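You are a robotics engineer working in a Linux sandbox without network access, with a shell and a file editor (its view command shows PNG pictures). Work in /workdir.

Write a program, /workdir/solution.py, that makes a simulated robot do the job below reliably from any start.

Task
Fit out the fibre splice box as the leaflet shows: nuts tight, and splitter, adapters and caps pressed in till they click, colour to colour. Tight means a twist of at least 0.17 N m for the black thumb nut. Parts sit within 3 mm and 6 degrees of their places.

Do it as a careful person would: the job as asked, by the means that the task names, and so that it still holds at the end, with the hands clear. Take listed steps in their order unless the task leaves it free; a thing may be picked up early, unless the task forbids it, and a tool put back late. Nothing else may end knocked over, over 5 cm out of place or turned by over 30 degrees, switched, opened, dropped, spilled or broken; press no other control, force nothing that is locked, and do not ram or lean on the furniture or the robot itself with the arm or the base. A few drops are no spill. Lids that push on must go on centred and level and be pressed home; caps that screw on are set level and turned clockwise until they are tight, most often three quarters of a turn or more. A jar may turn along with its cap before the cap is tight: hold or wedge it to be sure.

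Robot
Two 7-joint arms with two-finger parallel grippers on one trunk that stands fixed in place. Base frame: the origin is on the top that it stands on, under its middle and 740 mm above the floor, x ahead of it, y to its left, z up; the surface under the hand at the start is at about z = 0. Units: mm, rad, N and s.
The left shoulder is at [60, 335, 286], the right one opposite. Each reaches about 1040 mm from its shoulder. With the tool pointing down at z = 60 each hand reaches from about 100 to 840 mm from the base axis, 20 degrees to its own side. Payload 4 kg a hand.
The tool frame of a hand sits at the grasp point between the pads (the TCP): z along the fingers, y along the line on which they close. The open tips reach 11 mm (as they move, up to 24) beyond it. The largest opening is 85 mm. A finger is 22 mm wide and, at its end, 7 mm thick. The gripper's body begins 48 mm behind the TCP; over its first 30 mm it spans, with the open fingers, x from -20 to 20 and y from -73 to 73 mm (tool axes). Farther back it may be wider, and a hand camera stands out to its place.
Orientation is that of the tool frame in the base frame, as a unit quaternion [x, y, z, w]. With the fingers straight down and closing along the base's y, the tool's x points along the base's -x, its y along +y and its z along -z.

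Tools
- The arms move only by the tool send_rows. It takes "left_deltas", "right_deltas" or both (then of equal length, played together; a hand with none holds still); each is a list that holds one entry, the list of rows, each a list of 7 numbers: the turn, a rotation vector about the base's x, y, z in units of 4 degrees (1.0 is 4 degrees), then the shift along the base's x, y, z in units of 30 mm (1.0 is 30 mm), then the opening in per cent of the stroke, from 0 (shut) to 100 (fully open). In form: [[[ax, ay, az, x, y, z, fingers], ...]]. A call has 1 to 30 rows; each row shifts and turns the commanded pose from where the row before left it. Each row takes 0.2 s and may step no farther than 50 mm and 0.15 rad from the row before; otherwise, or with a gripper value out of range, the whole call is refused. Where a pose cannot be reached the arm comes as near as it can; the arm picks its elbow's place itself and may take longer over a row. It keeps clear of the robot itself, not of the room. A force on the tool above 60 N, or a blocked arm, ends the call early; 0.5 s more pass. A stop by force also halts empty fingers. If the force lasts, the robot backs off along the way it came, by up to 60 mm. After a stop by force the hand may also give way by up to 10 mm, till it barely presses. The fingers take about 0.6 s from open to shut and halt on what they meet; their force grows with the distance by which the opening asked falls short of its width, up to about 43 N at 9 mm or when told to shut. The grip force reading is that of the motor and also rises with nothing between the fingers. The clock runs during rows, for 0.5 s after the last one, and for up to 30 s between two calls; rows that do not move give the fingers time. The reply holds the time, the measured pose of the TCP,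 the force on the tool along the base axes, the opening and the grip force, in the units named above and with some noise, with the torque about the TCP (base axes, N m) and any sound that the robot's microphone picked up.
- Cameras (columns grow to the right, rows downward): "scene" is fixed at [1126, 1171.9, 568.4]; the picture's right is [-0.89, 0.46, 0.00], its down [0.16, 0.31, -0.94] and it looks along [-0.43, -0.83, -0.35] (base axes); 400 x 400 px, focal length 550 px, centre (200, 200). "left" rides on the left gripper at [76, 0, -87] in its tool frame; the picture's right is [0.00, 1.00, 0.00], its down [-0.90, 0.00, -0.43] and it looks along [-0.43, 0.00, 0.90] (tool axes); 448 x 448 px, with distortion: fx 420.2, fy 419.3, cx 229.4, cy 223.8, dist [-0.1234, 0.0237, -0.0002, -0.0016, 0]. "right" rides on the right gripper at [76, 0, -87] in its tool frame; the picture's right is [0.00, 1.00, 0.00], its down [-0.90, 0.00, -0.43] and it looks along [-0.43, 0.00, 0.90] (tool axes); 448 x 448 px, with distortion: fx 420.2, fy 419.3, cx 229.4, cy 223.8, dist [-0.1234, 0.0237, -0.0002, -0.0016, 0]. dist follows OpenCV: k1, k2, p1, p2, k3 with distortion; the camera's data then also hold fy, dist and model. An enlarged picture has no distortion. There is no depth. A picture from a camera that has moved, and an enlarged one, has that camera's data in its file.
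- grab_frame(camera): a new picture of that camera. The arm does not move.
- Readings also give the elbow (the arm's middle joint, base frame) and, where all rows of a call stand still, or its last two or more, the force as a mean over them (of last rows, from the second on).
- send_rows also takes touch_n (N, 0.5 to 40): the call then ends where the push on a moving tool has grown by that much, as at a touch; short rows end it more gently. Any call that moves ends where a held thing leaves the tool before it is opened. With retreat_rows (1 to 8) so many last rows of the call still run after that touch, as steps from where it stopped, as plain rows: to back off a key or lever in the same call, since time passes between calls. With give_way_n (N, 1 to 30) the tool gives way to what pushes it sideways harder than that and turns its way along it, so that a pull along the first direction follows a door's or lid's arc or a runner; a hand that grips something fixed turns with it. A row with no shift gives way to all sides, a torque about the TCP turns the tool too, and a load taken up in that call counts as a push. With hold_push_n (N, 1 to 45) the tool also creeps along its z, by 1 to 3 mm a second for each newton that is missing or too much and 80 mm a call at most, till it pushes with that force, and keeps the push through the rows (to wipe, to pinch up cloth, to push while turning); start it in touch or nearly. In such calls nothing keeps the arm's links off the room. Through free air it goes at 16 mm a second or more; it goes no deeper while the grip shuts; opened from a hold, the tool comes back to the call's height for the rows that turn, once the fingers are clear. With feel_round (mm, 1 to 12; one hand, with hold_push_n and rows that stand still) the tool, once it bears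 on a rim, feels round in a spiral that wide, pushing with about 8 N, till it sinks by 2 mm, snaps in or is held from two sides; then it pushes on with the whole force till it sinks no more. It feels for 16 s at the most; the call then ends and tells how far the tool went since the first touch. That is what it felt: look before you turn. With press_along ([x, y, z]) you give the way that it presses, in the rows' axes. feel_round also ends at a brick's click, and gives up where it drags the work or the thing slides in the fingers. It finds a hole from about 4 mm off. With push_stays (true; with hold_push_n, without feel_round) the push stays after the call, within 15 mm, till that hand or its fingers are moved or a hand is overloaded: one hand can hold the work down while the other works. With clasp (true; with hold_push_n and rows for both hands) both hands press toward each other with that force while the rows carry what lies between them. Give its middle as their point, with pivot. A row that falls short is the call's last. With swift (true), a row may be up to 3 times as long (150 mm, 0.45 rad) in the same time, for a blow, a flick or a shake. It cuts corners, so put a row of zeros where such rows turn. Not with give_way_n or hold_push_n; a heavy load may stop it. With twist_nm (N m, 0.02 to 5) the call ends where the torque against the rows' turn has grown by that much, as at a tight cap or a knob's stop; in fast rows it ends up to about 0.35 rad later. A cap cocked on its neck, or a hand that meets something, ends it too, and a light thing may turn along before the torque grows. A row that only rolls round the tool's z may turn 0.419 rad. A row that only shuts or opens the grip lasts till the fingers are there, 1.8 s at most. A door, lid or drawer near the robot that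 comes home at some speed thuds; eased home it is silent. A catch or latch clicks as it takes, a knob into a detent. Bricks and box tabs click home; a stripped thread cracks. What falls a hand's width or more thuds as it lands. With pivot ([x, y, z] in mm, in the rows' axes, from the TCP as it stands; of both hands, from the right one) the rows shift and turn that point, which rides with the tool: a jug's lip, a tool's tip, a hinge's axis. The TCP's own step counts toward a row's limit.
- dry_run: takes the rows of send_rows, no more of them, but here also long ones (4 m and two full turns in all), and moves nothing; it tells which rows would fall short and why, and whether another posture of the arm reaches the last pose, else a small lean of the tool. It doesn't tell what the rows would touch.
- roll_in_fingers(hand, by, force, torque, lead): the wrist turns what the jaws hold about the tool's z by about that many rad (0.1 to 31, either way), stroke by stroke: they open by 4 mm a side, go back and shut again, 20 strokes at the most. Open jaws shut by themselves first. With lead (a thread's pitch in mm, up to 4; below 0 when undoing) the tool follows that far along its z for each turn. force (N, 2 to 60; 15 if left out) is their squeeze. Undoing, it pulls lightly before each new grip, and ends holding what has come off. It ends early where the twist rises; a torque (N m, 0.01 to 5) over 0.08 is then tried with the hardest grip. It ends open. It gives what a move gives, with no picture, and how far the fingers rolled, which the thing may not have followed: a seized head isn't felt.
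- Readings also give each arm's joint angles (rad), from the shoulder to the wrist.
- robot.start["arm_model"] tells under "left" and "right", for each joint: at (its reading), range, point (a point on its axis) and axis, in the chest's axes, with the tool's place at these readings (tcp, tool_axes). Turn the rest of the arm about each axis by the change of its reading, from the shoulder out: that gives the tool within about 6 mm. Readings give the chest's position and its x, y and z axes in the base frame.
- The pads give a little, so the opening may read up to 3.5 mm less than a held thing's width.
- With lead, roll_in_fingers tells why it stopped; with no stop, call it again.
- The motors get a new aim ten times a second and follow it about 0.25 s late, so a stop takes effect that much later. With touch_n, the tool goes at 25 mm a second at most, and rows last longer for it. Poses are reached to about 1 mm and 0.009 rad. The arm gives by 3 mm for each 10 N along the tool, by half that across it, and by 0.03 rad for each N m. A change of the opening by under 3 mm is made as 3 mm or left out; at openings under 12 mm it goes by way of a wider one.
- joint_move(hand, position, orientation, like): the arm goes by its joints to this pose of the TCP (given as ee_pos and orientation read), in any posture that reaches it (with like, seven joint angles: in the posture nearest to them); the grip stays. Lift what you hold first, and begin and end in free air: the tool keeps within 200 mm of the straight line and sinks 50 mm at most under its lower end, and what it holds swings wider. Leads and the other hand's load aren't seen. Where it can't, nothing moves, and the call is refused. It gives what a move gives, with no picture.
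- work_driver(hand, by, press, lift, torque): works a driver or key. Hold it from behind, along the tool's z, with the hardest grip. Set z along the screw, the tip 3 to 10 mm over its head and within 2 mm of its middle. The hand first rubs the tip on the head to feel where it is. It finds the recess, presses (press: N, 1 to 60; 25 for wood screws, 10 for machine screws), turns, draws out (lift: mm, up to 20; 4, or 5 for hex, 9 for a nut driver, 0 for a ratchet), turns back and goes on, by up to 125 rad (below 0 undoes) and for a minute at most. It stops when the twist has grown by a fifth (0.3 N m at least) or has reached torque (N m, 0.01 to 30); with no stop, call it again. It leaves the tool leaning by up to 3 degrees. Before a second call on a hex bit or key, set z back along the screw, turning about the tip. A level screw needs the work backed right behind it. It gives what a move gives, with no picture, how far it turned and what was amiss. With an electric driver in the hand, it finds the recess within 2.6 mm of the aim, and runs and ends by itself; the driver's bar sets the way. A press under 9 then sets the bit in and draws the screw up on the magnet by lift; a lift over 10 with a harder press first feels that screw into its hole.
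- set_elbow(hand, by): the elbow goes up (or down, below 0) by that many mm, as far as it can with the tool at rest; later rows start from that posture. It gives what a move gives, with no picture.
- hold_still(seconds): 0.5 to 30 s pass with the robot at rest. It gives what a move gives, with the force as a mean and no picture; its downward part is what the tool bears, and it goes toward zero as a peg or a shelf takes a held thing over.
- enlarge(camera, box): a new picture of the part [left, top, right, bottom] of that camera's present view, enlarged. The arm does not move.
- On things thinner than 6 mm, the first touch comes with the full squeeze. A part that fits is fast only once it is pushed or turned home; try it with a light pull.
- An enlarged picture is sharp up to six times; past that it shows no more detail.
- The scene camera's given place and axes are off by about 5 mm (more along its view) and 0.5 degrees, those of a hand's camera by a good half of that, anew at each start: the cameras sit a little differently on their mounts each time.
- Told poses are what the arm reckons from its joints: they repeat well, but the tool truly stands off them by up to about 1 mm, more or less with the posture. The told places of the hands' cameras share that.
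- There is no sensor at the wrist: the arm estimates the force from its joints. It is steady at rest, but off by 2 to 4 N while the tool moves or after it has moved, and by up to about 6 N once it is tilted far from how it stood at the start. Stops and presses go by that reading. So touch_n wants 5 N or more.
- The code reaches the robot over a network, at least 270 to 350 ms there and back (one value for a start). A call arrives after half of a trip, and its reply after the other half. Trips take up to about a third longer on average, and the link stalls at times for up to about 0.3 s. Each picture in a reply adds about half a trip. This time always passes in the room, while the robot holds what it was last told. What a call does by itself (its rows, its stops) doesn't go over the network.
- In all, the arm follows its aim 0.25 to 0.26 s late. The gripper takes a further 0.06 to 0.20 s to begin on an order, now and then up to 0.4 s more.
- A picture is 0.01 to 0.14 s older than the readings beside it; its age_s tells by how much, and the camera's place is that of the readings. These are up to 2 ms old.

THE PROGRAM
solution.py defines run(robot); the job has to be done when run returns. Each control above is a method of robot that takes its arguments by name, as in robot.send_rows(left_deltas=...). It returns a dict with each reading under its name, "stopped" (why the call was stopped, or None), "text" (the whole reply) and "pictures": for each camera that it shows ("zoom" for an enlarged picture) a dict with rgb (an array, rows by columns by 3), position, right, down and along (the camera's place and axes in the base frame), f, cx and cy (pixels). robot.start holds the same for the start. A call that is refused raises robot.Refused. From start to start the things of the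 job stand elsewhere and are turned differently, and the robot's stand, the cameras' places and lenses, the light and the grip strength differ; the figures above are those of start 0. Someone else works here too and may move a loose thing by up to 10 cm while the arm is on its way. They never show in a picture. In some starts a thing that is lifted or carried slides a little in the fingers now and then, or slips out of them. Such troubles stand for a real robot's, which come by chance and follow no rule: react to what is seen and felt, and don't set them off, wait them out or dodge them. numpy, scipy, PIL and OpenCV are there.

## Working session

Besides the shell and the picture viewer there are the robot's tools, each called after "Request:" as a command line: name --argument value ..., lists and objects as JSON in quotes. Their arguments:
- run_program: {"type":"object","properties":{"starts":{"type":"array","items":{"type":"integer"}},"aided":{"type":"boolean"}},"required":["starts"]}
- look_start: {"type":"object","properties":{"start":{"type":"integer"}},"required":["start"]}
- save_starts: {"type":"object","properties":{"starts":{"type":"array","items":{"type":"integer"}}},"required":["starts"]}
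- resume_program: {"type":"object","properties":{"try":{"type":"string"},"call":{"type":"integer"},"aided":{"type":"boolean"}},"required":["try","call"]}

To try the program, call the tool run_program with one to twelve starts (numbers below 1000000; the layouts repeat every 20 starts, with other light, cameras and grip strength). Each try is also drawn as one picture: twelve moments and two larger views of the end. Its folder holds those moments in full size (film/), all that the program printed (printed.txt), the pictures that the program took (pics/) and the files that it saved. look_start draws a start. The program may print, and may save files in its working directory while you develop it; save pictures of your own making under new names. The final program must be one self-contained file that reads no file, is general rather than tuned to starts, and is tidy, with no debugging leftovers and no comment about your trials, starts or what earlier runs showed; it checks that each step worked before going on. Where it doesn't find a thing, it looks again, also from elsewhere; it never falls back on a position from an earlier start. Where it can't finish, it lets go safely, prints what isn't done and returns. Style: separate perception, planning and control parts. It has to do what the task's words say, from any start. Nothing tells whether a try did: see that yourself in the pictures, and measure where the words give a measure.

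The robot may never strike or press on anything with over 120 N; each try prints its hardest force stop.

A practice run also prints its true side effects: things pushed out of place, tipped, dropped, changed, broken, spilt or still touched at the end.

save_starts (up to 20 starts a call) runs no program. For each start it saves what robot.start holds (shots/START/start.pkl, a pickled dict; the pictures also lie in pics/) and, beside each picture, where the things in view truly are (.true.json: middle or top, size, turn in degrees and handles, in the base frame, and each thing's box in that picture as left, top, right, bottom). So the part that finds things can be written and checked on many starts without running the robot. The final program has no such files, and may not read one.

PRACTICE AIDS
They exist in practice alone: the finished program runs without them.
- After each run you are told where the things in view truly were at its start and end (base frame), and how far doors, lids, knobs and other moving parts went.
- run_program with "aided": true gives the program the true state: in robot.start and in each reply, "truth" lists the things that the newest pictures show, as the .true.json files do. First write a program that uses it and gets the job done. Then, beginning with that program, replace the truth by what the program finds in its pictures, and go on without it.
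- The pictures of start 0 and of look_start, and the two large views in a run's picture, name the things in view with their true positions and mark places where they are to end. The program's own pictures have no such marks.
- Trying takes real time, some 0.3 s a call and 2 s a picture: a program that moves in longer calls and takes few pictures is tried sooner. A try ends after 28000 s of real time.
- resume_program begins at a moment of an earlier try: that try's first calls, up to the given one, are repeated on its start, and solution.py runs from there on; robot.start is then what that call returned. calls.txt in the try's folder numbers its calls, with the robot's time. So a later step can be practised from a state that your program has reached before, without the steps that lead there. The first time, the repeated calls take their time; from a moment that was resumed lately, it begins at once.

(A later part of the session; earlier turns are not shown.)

Request:
run_program --starts '[192,193,194,195,196,197,198,199,201,202,205,207]'

```text
start 192: the program ran to its end; ended at 1930 s after 1014 calls; force stops 0; side effects: none; picture: runs/029_start192/film.png
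truly, at the start (base frame, mm): splice box base middle [484.0, -84.0, 35.0], turned 90.0 degrees; cable grommet middle [459.0, 273.0, 13.0], turned 100.0 degrees; cable grommet middle [566.0, 368.0, 13.0], turned -43.0 degrees; slack fibre drum middle [644.0, 25.0, 13.0], turned 28.0 degrees; blue splice cassette middle [556.0, -355.0, 6.0], turned 92.0 degrees; orange splice cassette middle [434.0, -369.0, 6.0], turned 96.0 degrees; green splice cassette middle [646.0, -302.0, 6.0], turned 88.0 degrees; cassette cover middle [254.0, -292.0, 9.0], turned -86.0 degrees; blue bulkhead adapter middle [568.0, 277.0, 12.0], turned -115.0 degrees; blue sealing cap middle [334.0, -148.0, 9.0], turned -28.0 degrees; green bulkhead adapter middle [293.0, 246.0, 12.0], turned -119.0 degrees; green sealing cap middle [361.0, 193.0, 9.0], turned -157.0 degrees; red bulkhead adapter middle [336.0, -3.0, 12.0], turned 32.0 degrees; red sealing cap middle [657.0, 191.0, 9.0], turned 30.0 degrees; yellow bulkhead adapter middle [636.0, -48.0, 12.0], turned -65.0 degrees; yellow sealing cap middle [597.0, 165.0, 9.0], turned 36.0 degrees
truly, at the end (base frame, mm): splice box base middle [484.0, -85.0, 35.0], turned 90.0 degrees; cable grommet middle [505.0, -212.0, 19.0], turned 90.0 degrees; cable grommet middle [503.0, 44.0, 19.0], turned 90.0 degrees; slack fibre drum middle [496.0, -145.0, 19.0], turned 63.0 degrees; blue splice cassette middle [432.0, -84.0, 26.0], turned 91.0 degrees; orange splice cassette middle [432.0, -84.0, 38.0], turned 91.0 degrees; green splice cassette middle [432.0, -84.0, 50.0], turned 90.0 degrees; cassette cover middle [432.0, -85.0, 65.0], turned -90.0 degrees; blue bulkhead adapter middle [548.0, -156.0, 32.0], turned -166.0 degrees; blue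 sealing cap middle [548.0, -156.0, 47.0], turned -39.0 degrees; green bulkhead adapter middle [548.0, -108.0, 32.0], turned 123.0 degrees; green sealing cap middle [548.0, -108.0, 47.0], turned -151.0 degrees; red bulkhead adapter middle [548.0, -60.0, 32.0], turned 139.0 degrees; red sealing cap middle [548.0, -60.0, 47.0], turned 51.0 degrees; yellow bulkhead adapter middle [547.0, -12.0, 32.0], turned 154.0 degrees; yellow sealing cap middle [547.0, -12.0, 47.0], turned 84.0 degrees
253 Trying again: the thumb nut left the fingers.
292 Trying again: the thumb nut left the fingers.
342 Trying again: the thumb nut has slid in the fingers.
366 Trying again: the thumb nut has slid in the fingers.
391 Trying again: the thumb nut has slid in the fingers.
463 Trying again: the thumb nut could not be taken hold of where it lay.
1014 The splice box is fitted out.

start 193: the program ran to its end; ended at 1566 s after 750 calls; force stops 0; side effects: none; picture: runs/029_start193/film.png
truly, at the start (base frame, mm): splice box base middle [509.0, 73.0, 35.0], turned 90.0 degrees; cable grommet middle [294.0, 345.0, 13.0], turned -63.0 degrees; cable grommet middle [612.0, 365.0, 13.0], turned 162.0 degrees; slack fibre drum middle [660.0, 76.0, 13.0], turned 35.0 degrees; blue splice cassette middle [555.0, -201.0, 6.0], turned 85.0 degrees; orange splice cassette middle [460.0, -221.0, 6.0], turned 100.0 degrees; green splice cassette middle [645.0, -212.0, 6.0], turned 89.0 degrees; cassette cover middle [352.0, -150.0, 9.0], turned 83.0 degrees; blue bulkhead adapter middle [650.0, 165.0, 12.0], turned -46.0 degrees; blue sealing cap middle [292.0, 421.0, 9.0], turned -72.0 degrees; green bulkhead adapter middle [588.0, 429.0, 12.0], turned 59.0 degrees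; green sealing cap middle [466.0, 380.0, 9.0], turned 173.0 degrees; red bulkhead adapter middle [403.0, 361.0, 12.0], turned 36.0 degrees; red sealing cap middle [503.0, 337.0, 9.0], turned 14.0 degrees; yellow bulkhead adapter middle [370.0, 3.0, 12.0], turned 160.0 degrees; yellow sealing cap middle [569.0, 364.0, 9.0], turned -68.0 degrees
truly, at the end (base frame, mm): splice box base middle [508.0, 73.0, 35.0], turned 89.0 degrees; cable grommet middle [530.0, 201.0, 19.0], turned -91.0 degrees; cable grommet middle [526.0, -56.0, 19.0], turned 89.0 degrees; slack fibre drum middle [519.0, 12.0, 19.0], turned 138.0 degrees; blue splice cassette middle [456.0, 74.0, 26.0], turned 89.0 degrees; orange splice cassette middle [456.0, 74.0, 38.0], turned 89.0 degrees; green splice cassette middle [457.0, 74.0, 50.0], turned 89.0 degrees; cassette cover middle [457.0, 73.0, 65.0], turned 89.0 degrees; blue bulkhead adapter middle [571.0, 0.0, 32.0], turned -151.0 degrees; blue sealing cap middle [571.0, 0.0, 47.0], turned -119.0 degrees; green bulkhead adapter middle [572.0, 48.0, 32.0], turned -148.0 degrees; green sealing cap middle [572.0, 48.0, 47.0], turned 165.0 degrees; red bulkhead adapter middle [573.0, 96.0, 32.0], turned -133.0 degrees; red sealing cap middle [573.0, 96.0, 47.0], turned 20.0 degrees; yellow bulkhead adapter middle [573.0, 144.0, 32.0], turned -78.0 degrees; yellow sealing cap middle [573.0, 144.0, 47.0], turned -44.0 degrees
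750 The splice box is fitted out.

start 194: the program ran to its end; ended at 1465 s after 730 calls; force stops 0; side effects: none; picture: runs/029_start194/film.png
truly, at the start (base frame, mm): splice box base middle [489.0, -42.0, 35.0], turned 96.0 degrees; cable grommet middle [291.0, 177.0, 13.0], turned 169.0 degrees; cable grommet middle [416.0, 279.0, 13.0], turned -140.0 degrees; slack fibre drum middle [650.0, -6.0, 13.0], turned -131.0 degrees; blue splice cassette middle [547.0, -275.0, 6.0], turned 90.0 degrees; orange splice cassette middle [426.0, -296.0, 6.0], turned 95.0 degrees; green splice cassette middle [629.0, -317.0, 6.0], turned 85.0 degrees; cassette cover middle [268.0, -322.0, 9.0], turned 3.0 degrees; blue bulkhead adapter middle [339.0, 106.0, 12.0], turned -45.0 degrees; blue sealing cap middle [516.0, 371.0, 9.0], turned -101.0 degrees; green bulkhead adapter middle [650.0, 127.0, 12.0], turned 29.0 degrees; green sealing cap middle [324.0, 312.0, 9.0], turned 20.0 degrees; red bulkhead adapter middle [399.0, 334.0, 12.0], turned 139.0 degrees; red sealing cap middle [580.0, 126.0, 9.0], turned 72.0 degrees; yellow bulkhead adapter middle [311.0, -76.0, 12.0], turned -101.0 degrees; yellow sealing cap middle [357.0, 182.0, 9.0], turned -121.0 degrees
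truly, at the end (base frame, mm): splice box base middle [489.0, -42.0, 35.0], turned 96.0 degrees; cable grommet middle [523.0, -167.0, 19.0], turned -84.0 degrees; cable grommet middle [497.0, 87.0, 19.0], turned -85.0 degrees; slack fibre drum middle [508.0, -101.0, 19.0], turned -173.0 degrees; blue splice cassette middle [438.0, -46.0, 26.0], turned 96.0 degrees; orange splice cassette middle [438.0, -47.0, 38.0], turned -84.0 degrees; green splice cassette middle [438.0, -46.0, 50.0], turned 96.0 degrees; cassette cover middle [438.0, -46.0, 65.0], turned 96.0 degrees; blue bulkhead adapter middle [560.0, -107.0, 32.0], turned -158.0 degrees; blue sealing cap middle [560.0, -107.0, 47.0], turned -75.0 degrees; green bulkhead adapter middle [556.0, -59.0, 32.0], turned -145.0 degrees; green sealing cap middle [556.0, -59.0, 47.0], turned 4.0 degrees; red bulkhead adapter middle [551.0, -12.0, 32.0], turned -143.0 degrees; red sealing cap middle [551.0, -12.0, 47.0], turned 102.0 degrees; yellow bulkhead adapter middle [546.0, 36.0, 32.0], turned -144.0 degrees; yellow sealing cap middle [546.0, 36.0, 47.0], turned -129.0 degrees
107 Trying again: the orange cassette did not come between the fingers.
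730 The splice box is fitted out.

start 195: the program ran to its end; ended at 1423 s after 714 calls; force stops 0; side effects: none; picture: runs/029_start195/film.png
truly, at the start (base frame, mm): splice box base middle [480.0, 12.0, 35.0], turned 88.0 degrees; cable grommet middle [559.0, 466.0, 13.0], turned 69.0 degrees; cable grommet middle [304.0, 184.0, 13.0], turned -43.0 degrees; slack fibre drum middle [644.0, 93.0, 13.0], turned 146.0 degrees; blue splice cassette middle [557.0, -254.0, 6.0], turned 94.0 degrees; orange splice cassette middle [447.0, -272.0, 6.0], turned 78.0 degrees; green splice cassette middle [645.0, -233.0, 6.0], turned 81.0 degrees; cassette cover middle [287.0, -269.0, 9.0], turned -17.0 degrees; blue bulkhead adapter middle [325.0, -9.0, 12.0], turned -171.0 degrees; blue sealing cap middle [352.0, 163.0, 9.0], turned -110.0 degrees; green bulkhead adapter middle [559.0, 295.0, 12.0], turned -3.0 degrees; green sealing cap middle [677.0, 266.0, 9.0], turned -175.0 degrees; red bulkhead adapter middle [341.0, 451.0, 12.0], turned -174.0 degrees; red sealing cap middle [376.0, 333.0, 9.0], turned 52.0 degrees; yellow bulkhead adapter middle [670.0, 25.0, 12.0], turned 50.0 degrees; yellow sealing cap middle [494.0, 332.0, 9.0], turned 41.0 degrees
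truly, at the end (base frame, mm): splice box base middle [480.0, 12.0, 35.0], turned 88.0 degrees; cable grommet middle [506.0, 139.0, 19.0], turned 87.0 degrees; cable grommet middle [495.0, -117.0, 19.0], turned 87.0 degrees; slack fibre drum middle [489.0, -49.0, 19.0], turned -113.0 degrees; blue splice cassette middle [428.0, 15.0, 26.0], turned 88.0 degrees; orange splice cassette middle [428.0, 15.0, 38.0], turned 87.0 degrees; green splice cassette middle [429.0, 15.0, 50.0], turned 88.0 degrees; cassette cover middle [429.0, 14.0, 65.0], turned 88.0 degrees; blue sealing cap middle [541.0, -63.0, 47.0], turned -118.0 degrees; green bulkhead adapter middle [543.0, -15.0, 32.0], turned -150.0 degrees; green sealing cap middle [543.0, -15.0, 47.0], turned -138.0 degrees; red bulkhead adapter middle [545.0, 33.0, 32.0], turned -137.0 degrees; red sealing cap middle [545.0, 33.0, 47.0], turned 49.0 degrees; yellow bulkhead adapter middle [547.0, 81.0, 32.0], turned -136.0 degrees; yellow sealing cap middle [547.0, 81.0, 47.0], turned 54.0 degrees; splitter module middle [494.0, 51.0, 16.0], turned 88.0 degrees
714 The splice box is fitted out.

start 196: the program ran to its end; ended at 1577 s after 759 calls; force stops 0; side effects: none; picture: runs/029_start196/film.png
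truly, at the start (base frame, mm): splice box base middle [471.0, -32.0, 35.0], turned 91.0 degrees; cable grommet middle [597.0, 253.0, 13.0], turned -3.0 degrees; cable grommet middle [323.0, 182.0, 13.0], turned -116.0 degrees; slack fibre drum middle [657.0, -103.0, 13.0], turned 7.0 degrees; blue splice cassette middle [546.0, -257.0, 6.0], turned 87.0 degrees; orange splice cassette middle [432.0, -271.0, 6.0], turned 73.0 degrees; green splice cassette middle [625.0, -227.0, 6.0], turned 88.0 degrees; cassette cover middle [284.0, -345.0, 9.0], turned 105.0 degrees; blue bulkhead adapter middle [610.0, 85.0, 12.0], turned -65.0 degrees; blue sealing cap middle [613.0, -23.0, 9.0], turned 45.0 degrees; green bulkhead adapter middle [345.0, 195.0, 12.0], turned 96.0 degrees; green sealing cap middle [403.0, 252.0, 9.0], turned 171.0 degrees; red bulkhead adapter middle [320.0, 59.0, 12.0], turned 23.0 degrees; red sealing cap middle [421.0, 351.0, 9.0], turned 125.0 degrees; yellow bulkhead adapter middle [596.0, 414.0, 12.0], turned -95.0 degrees; yellow sealing cap middle [326.0, 107.0, 9.0], turned 79.0 degrees
truly, at the end (base frame, mm): splice box base middle [470.0, -32.0, 35.0], turned 91.0 degrees; cable grommet middle [494.0, -160.0, 19.0], turned 91.0 degrees; cable grommet middle [488.0, 96.0, 19.0], turned -89.0 degrees; slack fibre drum middle [483.0, -91.0, 19.0], turned -32.0 degrees; blue splice cassette middle [418.0, -33.0, 26.0], turned 91.0 degrees; orange splice cassette middle [419.0, -33.0, 38.0], turned 91.0 degrees; green splice cassette middle [418.0, -32.0, 50.0], turned 92.0 degrees; cassette cover middle [419.0, -33.0, 65.0], turned 91.0 degrees; blue bulkhead adapter middle [536.0, -103.0, 32.0], turned -146.0 degrees; blue sealing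 cap middle [536.0, -103.0, 47.0], turned 45.0 degrees; green bulkhead adapter middle [535.0, -55.0, 32.0], turned 49.0 degrees; green sealing cap middle [535.0, -55.0, 47.0], turned -175.0 degrees; red bulkhead adapter middle [534.0, -7.0, 32.0], turned 149.0 degrees; red sealing cap middle [534.0, -7.0, 47.0], turned 123.0 degrees; yellow bulkhead adapter middle [533.0, 41.0, 32.0], turned -149.0 degrees; yellow sealing cap middle [533.0, 41.0, 47.0], turned 64.0 degrees
184 Trying again: the thumb nut did not come between the fingers.
759 The splice box is fitted out.

start 197: the program ran to its end; ended at 1569 s after 815 calls; force stops 0; side effects: none; picture: runs/029_start197/film.png
truly, at the start (base frame, mm): splice box base middle [490.0, -20.0, 35.0], turned 90.0 degrees; cable grommet middle [578.0, 368.0, 13.0], turned -30.0 degrees; cable grommet middle [273.0, 229.0, 13.0], turned 159.0 degrees; slack fibre drum middle [636.0, -92.0, 13.0], turned -33.0 degrees; blue splice cassette middle [556.0, -273.0, 6.0], turned 87.0 degrees; orange splice cassette middle [454.0, -267.0, 6.0], turned 94.0 degrees; green splice cassette middle [657.0, -314.0, 6.0], turned 85.0 degrees; cassette cover middle [323.0, -361.0, 9.0], turned -156.0 degrees; blue bulkhead adapter middle [393.0, 283.0, 12.0], turned -86.0 degrees; blue sealing cap middle [653.0, 273.0, 9.0], turned 108.0 degrees; green bulkhead adapter middle [637.0, -11.0, 12.0], turned -1.0 degrees; green sealing cap middle [474.0, 230.0, 9.0], turned 142.0 degrees; red bulkhead adapter middle [656.0, 75.0, 12.0], turned -163.0 degrees; red sealing cap middle [352.0, 110.0, 9.0], turned 85.0 degrees; yellow bulkhead adapter middle [655.0, 177.0, 12.0], turned 54.0 degrees; yellow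 sealing cap middle [643.0, 30.0, 9.0], turned 89.0 degrees
truly, at the end (base frame, mm): splice box base middle [490.0, -20.0, 35.0], turned 90.0 degrees; cable grommet middle [510.0, 108.0, 19.0], turned -90.0 degrees; slack fibre drum middle [502.0, -79.0, 19.0], turned 71.0 degrees; blue splice cassette middle [438.0, -19.0, 26.0], turned 90.0 degrees; orange splice cassette middle [438.0, -19.0, 38.0], turned 90.0 degrees; green splice cassette middle [438.0, -19.0, 50.0], turned 90.0 degrees; cassette cover middle [439.0, -20.0, 65.0], turned -90.0 degrees; blue bulkhead adapter middle [554.0, -92.0, 32.0], turned -149.0 degrees; blue sealing cap middle [554.0, -92.0, 47.0], turned 122.0 degrees; green bulkhead adapter middle [554.0, -44.0, 32.0], turned 148.0 degrees; green sealing cap middle [554.0, -44.0, 47.0], turned 164.0 degrees; red bulkhead adapter middle [554.0, 4.0, 32.0], turned 120.0 degrees; red sealing cap middle [554.0, 4.0, 47.0], turned 75.0 degrees; yellow bulkhead adapter middle [554.0, 52.0, 31.0], turned -147.0 degrees; yellow sealing cap middle [554.0, 52.0, 47.0], turned 77.0 degrees; splitter module middle [502.0, 20.0, 16.0], turned 89.0 degrees
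408 Trying again: the grommet does not go in.
815 The splice box is fitted out.

start 198: the program ran to its end; ended at 1535 s after 756 calls; force stops 0; side effects: none; picture: runs/029_start198/film.png
truly, at the start (base frame, mm): splice box base middle [477.0, -83.0, 35.0], turned 82.0 degrees; cable grommet middle [359.0, 349.0, 13.0], turned 29.0 degrees; cable grommet middle [547.0, 238.0, 13.0], turned -37.0 degrees; slack fibre drum middle [670.0, -200.0, 13.0], turned -95.0 degrees; blue splice cassette middle [541.0, -331.0, 6.0], turned 92.0 degrees; orange splice cassette middle [441.0, -356.0, 6.0], turned 96.0 degrees; green splice cassette middle [622.0, -348.0, 6.0], turned 91.0 degrees; cassette cover middle [234.0, -343.0, 9.0], turned -171.0 degrees; blue bulkhead adapter middle [326.0, 94.0, 12.0], turned -163.0 degrees; blue sealing cap middle [337.0, 247.0, 9.0], turned -75.0 degrees; green bulkhead adapter middle [629.0, -56.0, 12.0], turned 23.0 degrees; green sealing cap middle [593.0, 271.0, 9.0], turned -153.0 degrees; red bulkhead adapter middle [318.0, -68.0, 12.0], turned -24.0 degrees; red sealing cap middle [330.0, 171.0, 9.0], turned 131.0 degrees; yellow bulkhead adapter middle [657.0, -126.0, 12.0], turned -44.0 degrees; yellow sealing cap middle [614.0, 182.0, 9.0], turned -3.0 degrees
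truly, at the end (base frame, mm): splice box base middle [477.0, -84.0, 35.0], turned 82.0 degrees; cable grommet middle [515.0, 40.0, 19.0], turned 82.0 degrees; cable grommet middle [480.0, -214.0, 19.0], turned 82.0 degrees; slack fibre drum middle [481.0, -145.0, 19.0], turned -174.0 degrees; blue splice cassette middle [426.0, -75.0, 26.0], turned 82.0 degrees; orange splice cassette middle [426.0, -76.0, 38.0], turned 82.0 degrees; green splice cassette middle [426.0, -76.0, 50.0], turned 82.0 degrees; cassette cover middle [425.0, -77.0, 65.0], turned -98.0 degrees; blue bulkhead adapter middle [531.0, -164.0, 32.0], turned 126.0 degrees; blue sealing cap middle [531.0, -164.0, 47.0], turned -75.0 degrees; green bulkhead adapter middle [537.0, -116.0, 32.0], turned -159.0 degrees; green sealing cap middle [537.0, -116.0, 47.0], turned -154.0 degrees; red bulkhead adapter middle [544.0, -69.0, 32.0], turned -157.0 degrees; red sealing cap middle [544.0, -69.0, 47.0], turned 82.0 degrees; yellow bulkhead adapter middle [551.0, -21.0, 32.0], turned 142.0 degrees; yellow sealing cap middle [551.0, -21.0, 47.0], turned 29.0 degrees
449 Trying again: the green adapter did not come between the fingers.
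756 The splice box is fitted out.

start 199: the program ran to its end; ended at 1678 s after 846 calls; force stops 0; side effects: none; picture: runs/029_start199/film.png
truly, at the start (base frame, mm): splice box base middle [403.0, -78.0, 35.0], turned 45.0 degrees; cable grommet middle [780.0, 17.0, 13.0], turned 149.0 degrees; cable grommet middle [766.0, 189.0, 13.0], turned -104.0 degrees; slack fibre drum middle [457.0, -239.0, 13.0], turned 25.0 degrees; blue splice cassette middle [272.0, -301.0, 6.0], turned 41.0 degrees; orange splice cassette middle [172.0, -230.0, 6.0], turned 79.0 degrees; green splice cassette middle [308.0, -393.0, 6.0], turned 56.0 degrees; cassette cover middle [68.0, -128.0, 9.0], turned -114.0 degrees; blue bulkhead adapter middle [279.0, 7.0, 12.0], turned -147.0 degrees; blue sealing cap middle [669.0, 227.0, 9.0], turned 127.0 degrees; green bulkhead adapter middle [733.0, 73.0, 12.0], turned 110.0 degrees; green sealing cap middle [603.0, -119.0, 9.0], turned -103.0 degrees; red bulkhead adapter middle [634.0, 62.0, 12.0], turned 146.0 degrees; red sealing cap middle [596.0, 109.0, 9.0], turned -132.0 degrees; yellow bulkhead adapter middle [220.0, -53.0, 12.0], turned -45.0 degrees; yellow sealing cap middle [344.0, 86.0, 9.0], turned 12.0 degrees
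truly, at the end (base frame, mm): splice box base middle [403.0, -78.0, 35.0], turned 45.0 degrees; cable grommet middle [327.0, -182.0, 19.0], turned 46.0 degrees; cable grommet middle [508.0, -1.0, 19.0], turned -135.0 degrees; slack fibre drum middle [370.0, -129.0, 19.0], turned -156.0 degrees; blue splice cassette middle [367.0, -41.0, 26.0], turned 45.0 degrees; orange splice cassette middle [367.0, -41.0, 38.0], turned 45.0 degrees; green splice cassette middle [367.0, -40.0, 50.0], turned 45.0 degrees; cassette cover middle [366.0, -40.0, 65.0], turned -135.0 degrees; blue bulkhead adapter middle [397.0, -174.0, 32.0], turned 120.0 degrees; blue sealing cap middle [397.0, -174.0, 47.0], turned 114.0 degrees; green bulkhead adapter middle [431.0, -140.0, 32.0], turned -150.0 degrees; green sealing cap middle [431.0, -140.0, 47.0], turned -135.0 degrees; red bulkhead adapter middle [465.0, -106.0, 32.0], turned -148.0 degrees; red sealing cap middle [465.0, -106.0, 47.0], turned -119.0 degrees; yellow bulkhead adapter middle [499.0, -72.0, 32.0], turned -150.0 degrees; yellow sealing cap middle [499.0, -72.0, 47.0], turned 10.0 degrees
266 Trying again: the drum did not come between the fingers.
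496 Trying again: the green adapter is not where it was.
846 The splice box is fitted out.

start 201: the program ran to its end; ended at 1568 s after 737 calls; force stops 0; side effects: none; picture: runs/029_start201/film.png
truly, at the start (base frame, mm): splice box base middle [441.0, -70.0, 35.0], turned 3.0 degrees; cable grommet middle [519.0, 246.0, 13.0], turned 15.0 degrees; cable grommet middle [428.0, 87.0, 13.0], turned 9.0 degrees; slack fibre drum middle [622.0, -82.0, 13.0], turned 45.0 degrees; blue splice cassette middle [539.0, -317.0, 6.0], turned 95.0 degrees; orange splice cassette middle [446.0, -309.0, 6.0], turned -89.0 degrees; green splice cassette middle [630.0, -304.0, 6.0], turned 85.0 degrees; cassette cover middle [257.0, -344.0, 9.0], turned 76.0 degrees; blue bulkhead adapter middle [254.0, 324.0, 12.0], turned -30.0 degrees; blue sealing cap middle [699.0, -25.0, 9.0], turned -83.0 degrees; green bulkhead adapter middle [411.0, 351.0, 12.0], turned 103.0 degrees; green sealing cap middle [375.0, 258.0, 9.0], turned 123.0 degrees; red bulkhead adapter middle [494.0, 407.0, 12.0], turned 104.0 degrees; red sealing cap middle [345.0, 135.0, 9.0], turned -103.0 degrees; yellow bulkhead adapter middle [622.0, 123.0, 12.0], turned -118.0 degrees; yellow sealing cap middle [576.0, 244.0, 9.0], turned -112.0 degrees
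truly, at the end (base frame, mm): splice box base middle [441.0, -70.0, 35.0], turned 3.0 degrees; cable grommet middle [569.0, -83.0, 19.0], turned 3.0 degrees; cable grommet middle [314.0, -97.0, 19.0], turned 4.0 degrees; slack fibre drum middle [381.0, -85.0, 19.0], turned 61.0 degrees; blue splice cassette middle [438.0, -17.0, 26.0], turned 3.0 degrees; orange splice cassette middle [438.0, -17.0, 38.0], turned -177.0 degrees; green splice cassette middle [438.0, -18.0, 50.0], turned 3.0 degrees; cassette cover middle [438.0, -17.0, 65.0], turned -177.0 degrees; blue bulkhead adapter middle [372.0, -137.0, 32.0], turned -57.0 degrees; blue sealing cap middle [372.0, -137.0, 47.0], turned -71.0 degrees; green bulkhead adapter middle [420.0, -135.0, 32.0], turned -147.0 degrees; green sealing cap middle [420.0, -135.0, 47.0], turned 127.0 degrees; red bulkhead adapter middle [468.0, -132.0, 32.0], turned -159.0 degrees; red sealing cap middle [468.0, -132.0, 47.0], turned -145.0 degrees; yellow bulkhead adapter middle [516.0, -130.0, 31.0], turned -159.0 degrees; yellow sealing cap middle [516.0, -130.0, 47.0], turned -89.0 degrees
737 The splice box is fitted out.

start 202: the program ran to its end; ended at 1581 s after 800 calls; force stops 0; side effects: none; picture: runs/029_start202/film.png
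truly, at the start (base frame, mm): splice box base middle [403.0, -78.0, 35.0], turned 45.0 degrees; cable grommet middle [563.0, 141.0, 13.0], turned -137.0 degrees; cable grommet middle [487.0, 174.0, 13.0], turned -153.0 degrees; slack fibre drum middle [440.0, -276.0, 13.0], turned 100.0 degrees; blue splice cassette middle [265.0, -302.0, 6.0], turned 43.0 degrees; orange splice cassette middle [180.0, -244.0, 6.0], turned 46.0 degrees; green splice cassette middle [339.0, -368.0, 6.0], turned 48.0 degrees; cassette cover middle [13.0, -138.0, 9.0], turned 47.0 degrees; blue bulkhead adapter middle [334.0, 68.0, 12.0], turned -33.0 degrees; blue sealing cap middle [611.0, -81.0, 9.0], turned 153.0 degrees; green bulkhead adapter middle [580.0, -127.0, 12.0], turned 179.0 degrees; green sealing cap middle [290.0, 13.0, 9.0], turned 161.0 degrees; red bulkhead adapter middle [215.0, -28.0, 12.0], turned -157.0 degrees; red sealing cap middle [423.0, 154.0, 9.0], turned 100.0 degrees; yellow bulkhead adapter middle [498.0, -187.0, 12.0], turned 160.0 degrees; yellow sealing cap middle [645.0, 280.0, 9.0], turned -65.0 degrees
truly, at the end (base frame, mm): splice box base middle [403.0, -77.0, 35.0], turned 45.0 degrees; cable grommet middle [507.0, -1.0, 19.0], turned -135.0 degrees; cable grommet middle [327.0, -182.0, 19.0], turned -135.0 degrees; slack fibre drum middle [369.0, -128.0, 19.0], turned 9.0 degrees; blue splice cassette middle [367.0, -40.0, 26.0], turned 45.0 degrees; orange splice cassette middle [366.0, -41.0, 38.0], turned -135.0 degrees; green splice cassette middle [366.0, -41.0, 50.0], turned 45.0 degrees; cassette cover middle [366.0, -41.0, 65.0], turned 45.0 degrees; blue bulkhead adapter middle [397.0, -174.0, 32.0], turned -153.0 degrees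; blue sealing cap middle [397.0, -174.0, 47.0], turned 126.0 degrees; green bulkhead adapter middle [431.0, -140.0, 32.0], turned 136.0 degrees; green sealing cap middle [431.0, -140.0, 47.0], turned 152.0 degrees; red bulkhead adapter middle [465.0, -106.0, 32.0], turned -149.0 degrees; red sealing cap middle [465.0, -106.0, 47.0], turned 117.0 degrees; yellow bulkhead adapter middle [499.0, -72.0, 31.0], turned 137.0 degrees; yellow sealing cap middle [499.0, -72.0, 47.0], turned -75.0 degrees
443 Trying again: the blue adapter has slid in the fingers.
800 The splice box is fitted out.

start 205: the program ran to its end; ended at 1470 s after 645 calls; force stops 0; side effects: sb drum on the floor; picture: runs/029_start205/film.png
truly, at the start (base frame, mm): splice box base middle [505.0, 59.0, 35.0], turned 90.0 degrees; cable grommet middle [362.0, 415.0, 13.0], turned 57.0 degrees; cable grommet middle [461.0, 385.0, 13.0], turned -9.0 degrees; slack fibre drum middle [650.0, 128.0, 13.0], turned -98.0 degrees; blue splice cassette middle [548.0, -209.0, 6.0], turned 86.0 degrees; orange splice cassette middle [428.0, -162.0, 6.0], turned 88.0 degrees; green splice cassette middle [643.0, -210.0, 6.0], turned 76.0 degrees; cassette cover middle [352.0, -74.0, 9.0], turned -91.0 degrees; blue bulkhead adapter middle [329.0, 215.0, 12.0], turned -55.0 degrees; blue sealing cap middle [385.0, 371.0, 9.0], turned 35.0 degrees; green bulkhead adapter middle [435.0, 519.0, 12.0], turned -134.0 degrees; green sealing cap middle [436.0, 468.0, 9.0], turned -138.0 degrees; red bulkhead adapter middle [260.0, 282.0, 12.0], turned 61.0 degrees; red sealing cap middle [672.0, 277.0, 9.0], turned -19.0 degrees; yellow bulkhead adapter middle [553.0, 310.0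, 12.0], turned -162.0 degrees; yellow sealing cap middle [643.0, 0.0, 9.0], turned 64.0 degrees
truly, at the end (base frame, mm): splice box base middle [504.0, 59.0, 35.0], turned 90.0 degrees; cable grommet middle [362.0, 415.0, 13.0], turned 57.0 degrees; cable grommet middle [461.0, 385.0, 13.0], turned -9.0 degrees; slack fibre drum middle [1773.0, 596.0, -719.0], turned -167.0 degrees; blue splice cassette middle [453.0, 59.0, 26.0], turned 91.0 degrees; orange splice cassette middle [453.0, 59.0, 38.0], turned 91.0 degrees; green splice cassette middle [453.0, 59.0, 50.0], turned 90.0 degrees; cassette cover middle [453.0, 59.0, 65.0], turned -89.0 degrees; blue bulkhead adapter middle [329.0, 215.0, 12.0], turned -55.0 degrees; blue sealing cap middle [385.0, 371.0, 9.0], turned 35.0 degrees; green bulkhead adapter middle [435.0, 519.0, 12.0], turned -134.0 degrees; green sealing cap middle [436.0, 468.0, 9.0], turned -138.0 degrees; red bulkhead adapter middle [260.0, 282.0, 12.0], turned 61.0 degrees; red sealing cap middle [672.0, 277.0, 9.0], turned -19.0 degrees; yellow bulkhead adapter middle [553.0, 310.0, 12.0], turned -162.0 degrees; yellow sealing cap middle [643.0, 0.0, 9.0], turned 64.0 degrees
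280 Trying again: the drum left the fingers.
327 Trying again: the drum was not found.
372 Trying again: the drum was not found.
405 Trying again: the drum was not found.
450 Trying again: the drum was not found.
483 Trying again: the drum was not found.
528 Trying again: the drum was not found.
561 Trying again: the drum was not found.
606 Trying again: the drum was not found.
639 Trying again: the drum was not found.
645 Not done: drum, splitter, grommet, grommet, blue adapter, green adapter, red adapter, yellow adapter, blue cap, green cap, red cap, yellow cap

start 207: the program ran to its end; ended at 1565 s after 807 calls; force stops 0; side effects: none; picture: runs/029_start207/film.png
truly, at the start (base frame, mm): splice box base middle [469.0, -21.0, 35.0], turned 85.0 degrees; cable grommet middle [333.0, 76.0, 13.0], turned -155.0 degrees; cable grommet middle [642.0, 361.0, 13.0], turned -119.0 degrees; slack fibre drum middle [636.0, 3.0, 13.0], turned -109.0 degrees; blue splice cassette middle [547.0, -275.0, 6.0], turned 90.0 degrees; orange splice cassette middle [470.0, -280.0, 6.0], turned 93.0 degrees; green splice cassette middle [645.0, -306.0, 6.0], turned -77.0 degrees; cassette cover middle [385.0, -354.0, 9.0], turned 91.0 degrees; blue bulkhead adapter middle [322.0, -49.0, 12.0], turned 94.0 degrees; blue sealing cap middle [677.0, 145.0, 9.0], turned 13.0 degrees; green bulkhead adapter middle [247.0, 227.0, 12.0], turned -92.0 degrees; green sealing cap middle [632.0, 235.0, 9.0], turned -107.0 degrees; red bulkhead adapter middle [409.0, 285.0, 12.0], turned -48.0 degrees; red sealing cap middle [326.0, 247.0, 9.0], turned -42.0 degrees; yellow bulkhead adapter middle [507.0, 215.0, 12.0], turned 48.0 degrees; yellow sealing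 cap middle [419.0, 373.0, 9.0], turned -107.0 degrees
truly, at the end (base frame, mm): splice box base middle [469.0, -21.0, 35.0], turned 85.0 degrees; cable grommet middle [477.0, -150.0, 19.0], turned 85.0 degrees; cable grommet middle [501.0, 105.0, 19.0], turned -95.0 degrees; slack fibre drum middle [475.0, -81.0, 19.0], turned -86.0 degrees; blue splice cassette middle [418.0, -15.0, 26.0], turned 85.0 degrees; orange splice cassette middle [416.0, -15.0, 38.0], turned 85.0 degrees; green splice cassette middle [417.0, -16.0, 50.0], turned -95.0 degrees; cassette cover middle [417.0, -16.0, 65.0], turned 85.0 degrees; blue bulkhead adapter middle [526.0, -98.0, 32.0], turned 141.0 degrees; blue sealing cap middle [526.0, -98.0, 47.0], turned 25.0 degrees; green bulkhead adapter middle [530.0, -50.0, 32.0], turned -154.0 degrees; green sealing cap middle [530.0, -50.0, 47.0], turned 127.0 degrees; red bulkhead adapter middle [535.0, -3.0, 32.0], turned -141.0 degrees; red sealing cap middle [535.0, -3.0, 47.0], turned -44.0 degrees; yellow bulkhead adapter middle [539.0, 45.0, 32.0], turned 49.0 degrees; yellow sealing cap middle [539.0, 45.0, 47.0], turned -106.0 degrees
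567 Trying again: the yellow adapter left the fingers.
677 Trying again: the green cap left the fingers.
807 The splice box is fitted out.
```

```bash
cd /workdir; cat dev/lg.sh; W=220 dev/lg.sh 029_start205 255 290
```

```text
#!/bin/bash
# lg.sh RUN FROM TO : log lines between call numbers
f=$(ls -d /workdir/runs/$1* | head -1)/log.txt
awk -v a=${2:-0} -v b=${3:-99999} '{ if ($1 ~ /^[0-9]+$/) n=$1; if (n>=a && n<=b) print }' $f | sed -e 's/the force on the tool changed by as much as was asked; the commanded pose now lies on the row.s line, as far along as the tool got/TOUCH/' -e "s/'press_along': \[0, 0, -1\]//" -e 's/ (right hand)//; s/ (left hand)//' | cut -c1-${W:-330}
255 721s l roll_in_fingers {'by': 15, 'force': 30, 'torque': 0.22, 'lead': 1.1} [452.7, 124.2, 86.6] F [-0.2, -0.6, -2.0] gap 37.2 0.1 fingers rolled: 13.963 strokes: 5
256 722s l 2  [452.7, 124.2, 88.8] F [-0.2, -0.5, -1.1] gap 37.2 0.0
      err [ 0.  -0.  -0.4] [0. 0. 0.] elbow [385. 402. 544.] sag 91 lean 2 link 156
257 776s l roll_in_fingers {'by': 15, 'force': 30, 'torque': 0.22, 'lead': 1.1} [452.2, 124.0, 86.0] F [-0.5, -0.8, -0.7] gap 36.3 0.0 fingers rolled: 8.57 strokes: 5 stopped: the twist at the wrist rose to the torque as
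258 777s l 2  [452.1, 124.2, 89.0] F [-0.6, -1.2, -1.8] gap 36.3 0.1
      err [-0.1  0.2 -0.2] [0. 0. 0.] elbow [332. 331. 607.] sag 27 lean 1 link 156
259 790s l roll_in_fingers {'by': 0.5, 'force': 30, 'torque': 0.3, 'lead': 1.1} [452.5, 124.2, 88.7] F [1.5, 0.1, -0.8] gap 36.8 0.1 fingers rolled: 0.262 strokes: 2 stopped: the twist at the wrist rose to the torque ask
260 792s l 2  [452.5, 124.2, 88.7] F [1.4, 0.1, -0.8] gap 36.8 0.1
      err [ 0.   0.  -0.5] [0. 0. 0.] elbow [345. 347. 595.] sag 39 lean 1 link 156
262 794s l 5  [452.9, 125.3, 172.6] F [0.8, -0.9, -0.9] gap 36.8 0.0
      err [-0.5  0.2  0.6] [-0.1 -0.   0. ] elbow [304. 363. 627.] sag 36 lean 1 link 156
     fit measure_box 263 [-0.2  0.  -0.1] [-0.  0.  0.] support 0.95 
     fit is_on_seat 263 [-0.   0.   0.1] [-0.1  0.  -0. ] support 0.87 like 0.88
##   DONE thumb nut 794
266 798s l 7  [627.3, 155.1, 109.4] F [-0.8, -0.1, -2.6] gap 85.3 0.1
      err [0.2 0.4 0.3] [0.  0.1 0.1] elbow [399. 336. 535.] sag 30 lean 0 link 155
269 800s l 4  [674.4, 103.1, 109.0] F [0.7, -0.1, -1.2] gap 85.3 0.0
      err [-0.2 -0.3 -0.2] [ 0.1 -0.   0.2] elbow [427. 284. 487.] sag 25 lean 0 link 150
   recognise [267, 270] drum [650.8 129.   13. ] (651.0,129.4,12.8 y3.6 z[-0. -0.  1.]) 
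   pick left  w 44 play 14 cost 0.0 (651.0,129.4,24.1 y-131.4 z[ 0.  0. -1.])
273 804s l 4  [650.6, 129.1, 74.2] F [-0.4, -0.6, -1.0] gap 58.0 0.1
      err [-0.4 -0.3  0.1] [ 0.1  0.2 -0.2] elbow [421. 308. 501.] sag 26 lean 0 link 153
274 806s l 2  [651.6, 128.9, 51.9] F [0.3, -0.2, -0.8] gap 58.0 0.0
      err [ 0.6 -0.5 -0.2] [-0.3 -0.2 -0.2] elbow [426. 308. 492.] sag 27 lean 0 link 153
275 808s l 8 {'touch_n': 8} [651.6, 129.7, 24.2] F [0.2, -0.2, -0.8] gap 58.0 0.0
      err [0.6 0.3 0.1] [ 0.1  0.1 -0.2] elbow [434. 305. 477.] sag 27 lean 0 link 152
276 810s l 1  [651.7, 129.7, 24.4] F [-0.2, -0.1, -0.5] gap 42.8 33.3
      err [0.7 0.3 0.3] [-0.   0.   0.2] elbow [434. 305. 478.] sag 26 lean 0 link 152
   held 277 [ 0.4 -0.3 -0.4] [ 0.  -0.4 -0.9] moved 0.6 0.4 (651.0,128.9,13.2 y4.5 z[-0.01 -0.01  1.  ]) 
278 812s l 4  [651.1, 128.9, 79.8] F [-0.6, 0.3, -1.8] gap 42.8 32.4
      err [ 0.1 -0.5  0.7] [0.1 0.1 0.2] elbow [419. 307. 504.] sag 25 lean 0 link 153
280 815s l 16  [594.5, 74.6, 98.9] F [0.4, 1.0, -1.8] gap 0.0 25.6 stopped in row 7: the held thing left the tool; the commanded pose is now the measured one
## Trying again: the drum left the fingers.
282 817s l 3  [594.2, 74.3, 125.5] F [-0.4, -1.2, -1.1] gap 0.0 25.9 heard: thud
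      err [-0.2 -0.3  0.5] [-0.1  0.1 -0. ] elbow [374. 263. 558.] sag 14 lean 0 link 150
284 820s l 10  [517.7, 0.1, 125.3] F [0.6, 0.1, -0.1] gap 56.5 0.0
      err [ 0.1 -0.2  0.3] [ 0.  0. -0.] elbow [319. 190. 587.] sag 2 lean 0 link 142
     fit measure_box 285 [-0.4  0.1  0.1] [-0. -0.  0.] support 0.94 
     fit is_on_seat 285 [ 0.3 -0.1 -0.2] [ 0.  0. -0.] support 0.00 like 0.73
287 825s l 16  [572.0, 55.2, 239.9] F [0.9, -0.6, -1.7] gap 85.3 0.0
      err [ 0.4  0.9 -0.1] [-0.   0.  -0.2] elbow [352. 277. 584.] sag 22 lean 0 link 152
290 829s l 10  [600.0, 44.4, 240.1] F [-1.0, 0.6, -0.6] gap 85.3 0.1
      err [0.2 0.4 0.1] [-0.   0.3 -0. ] elbow [355. 238. 572.] sag 8 lean 0 link 148
```

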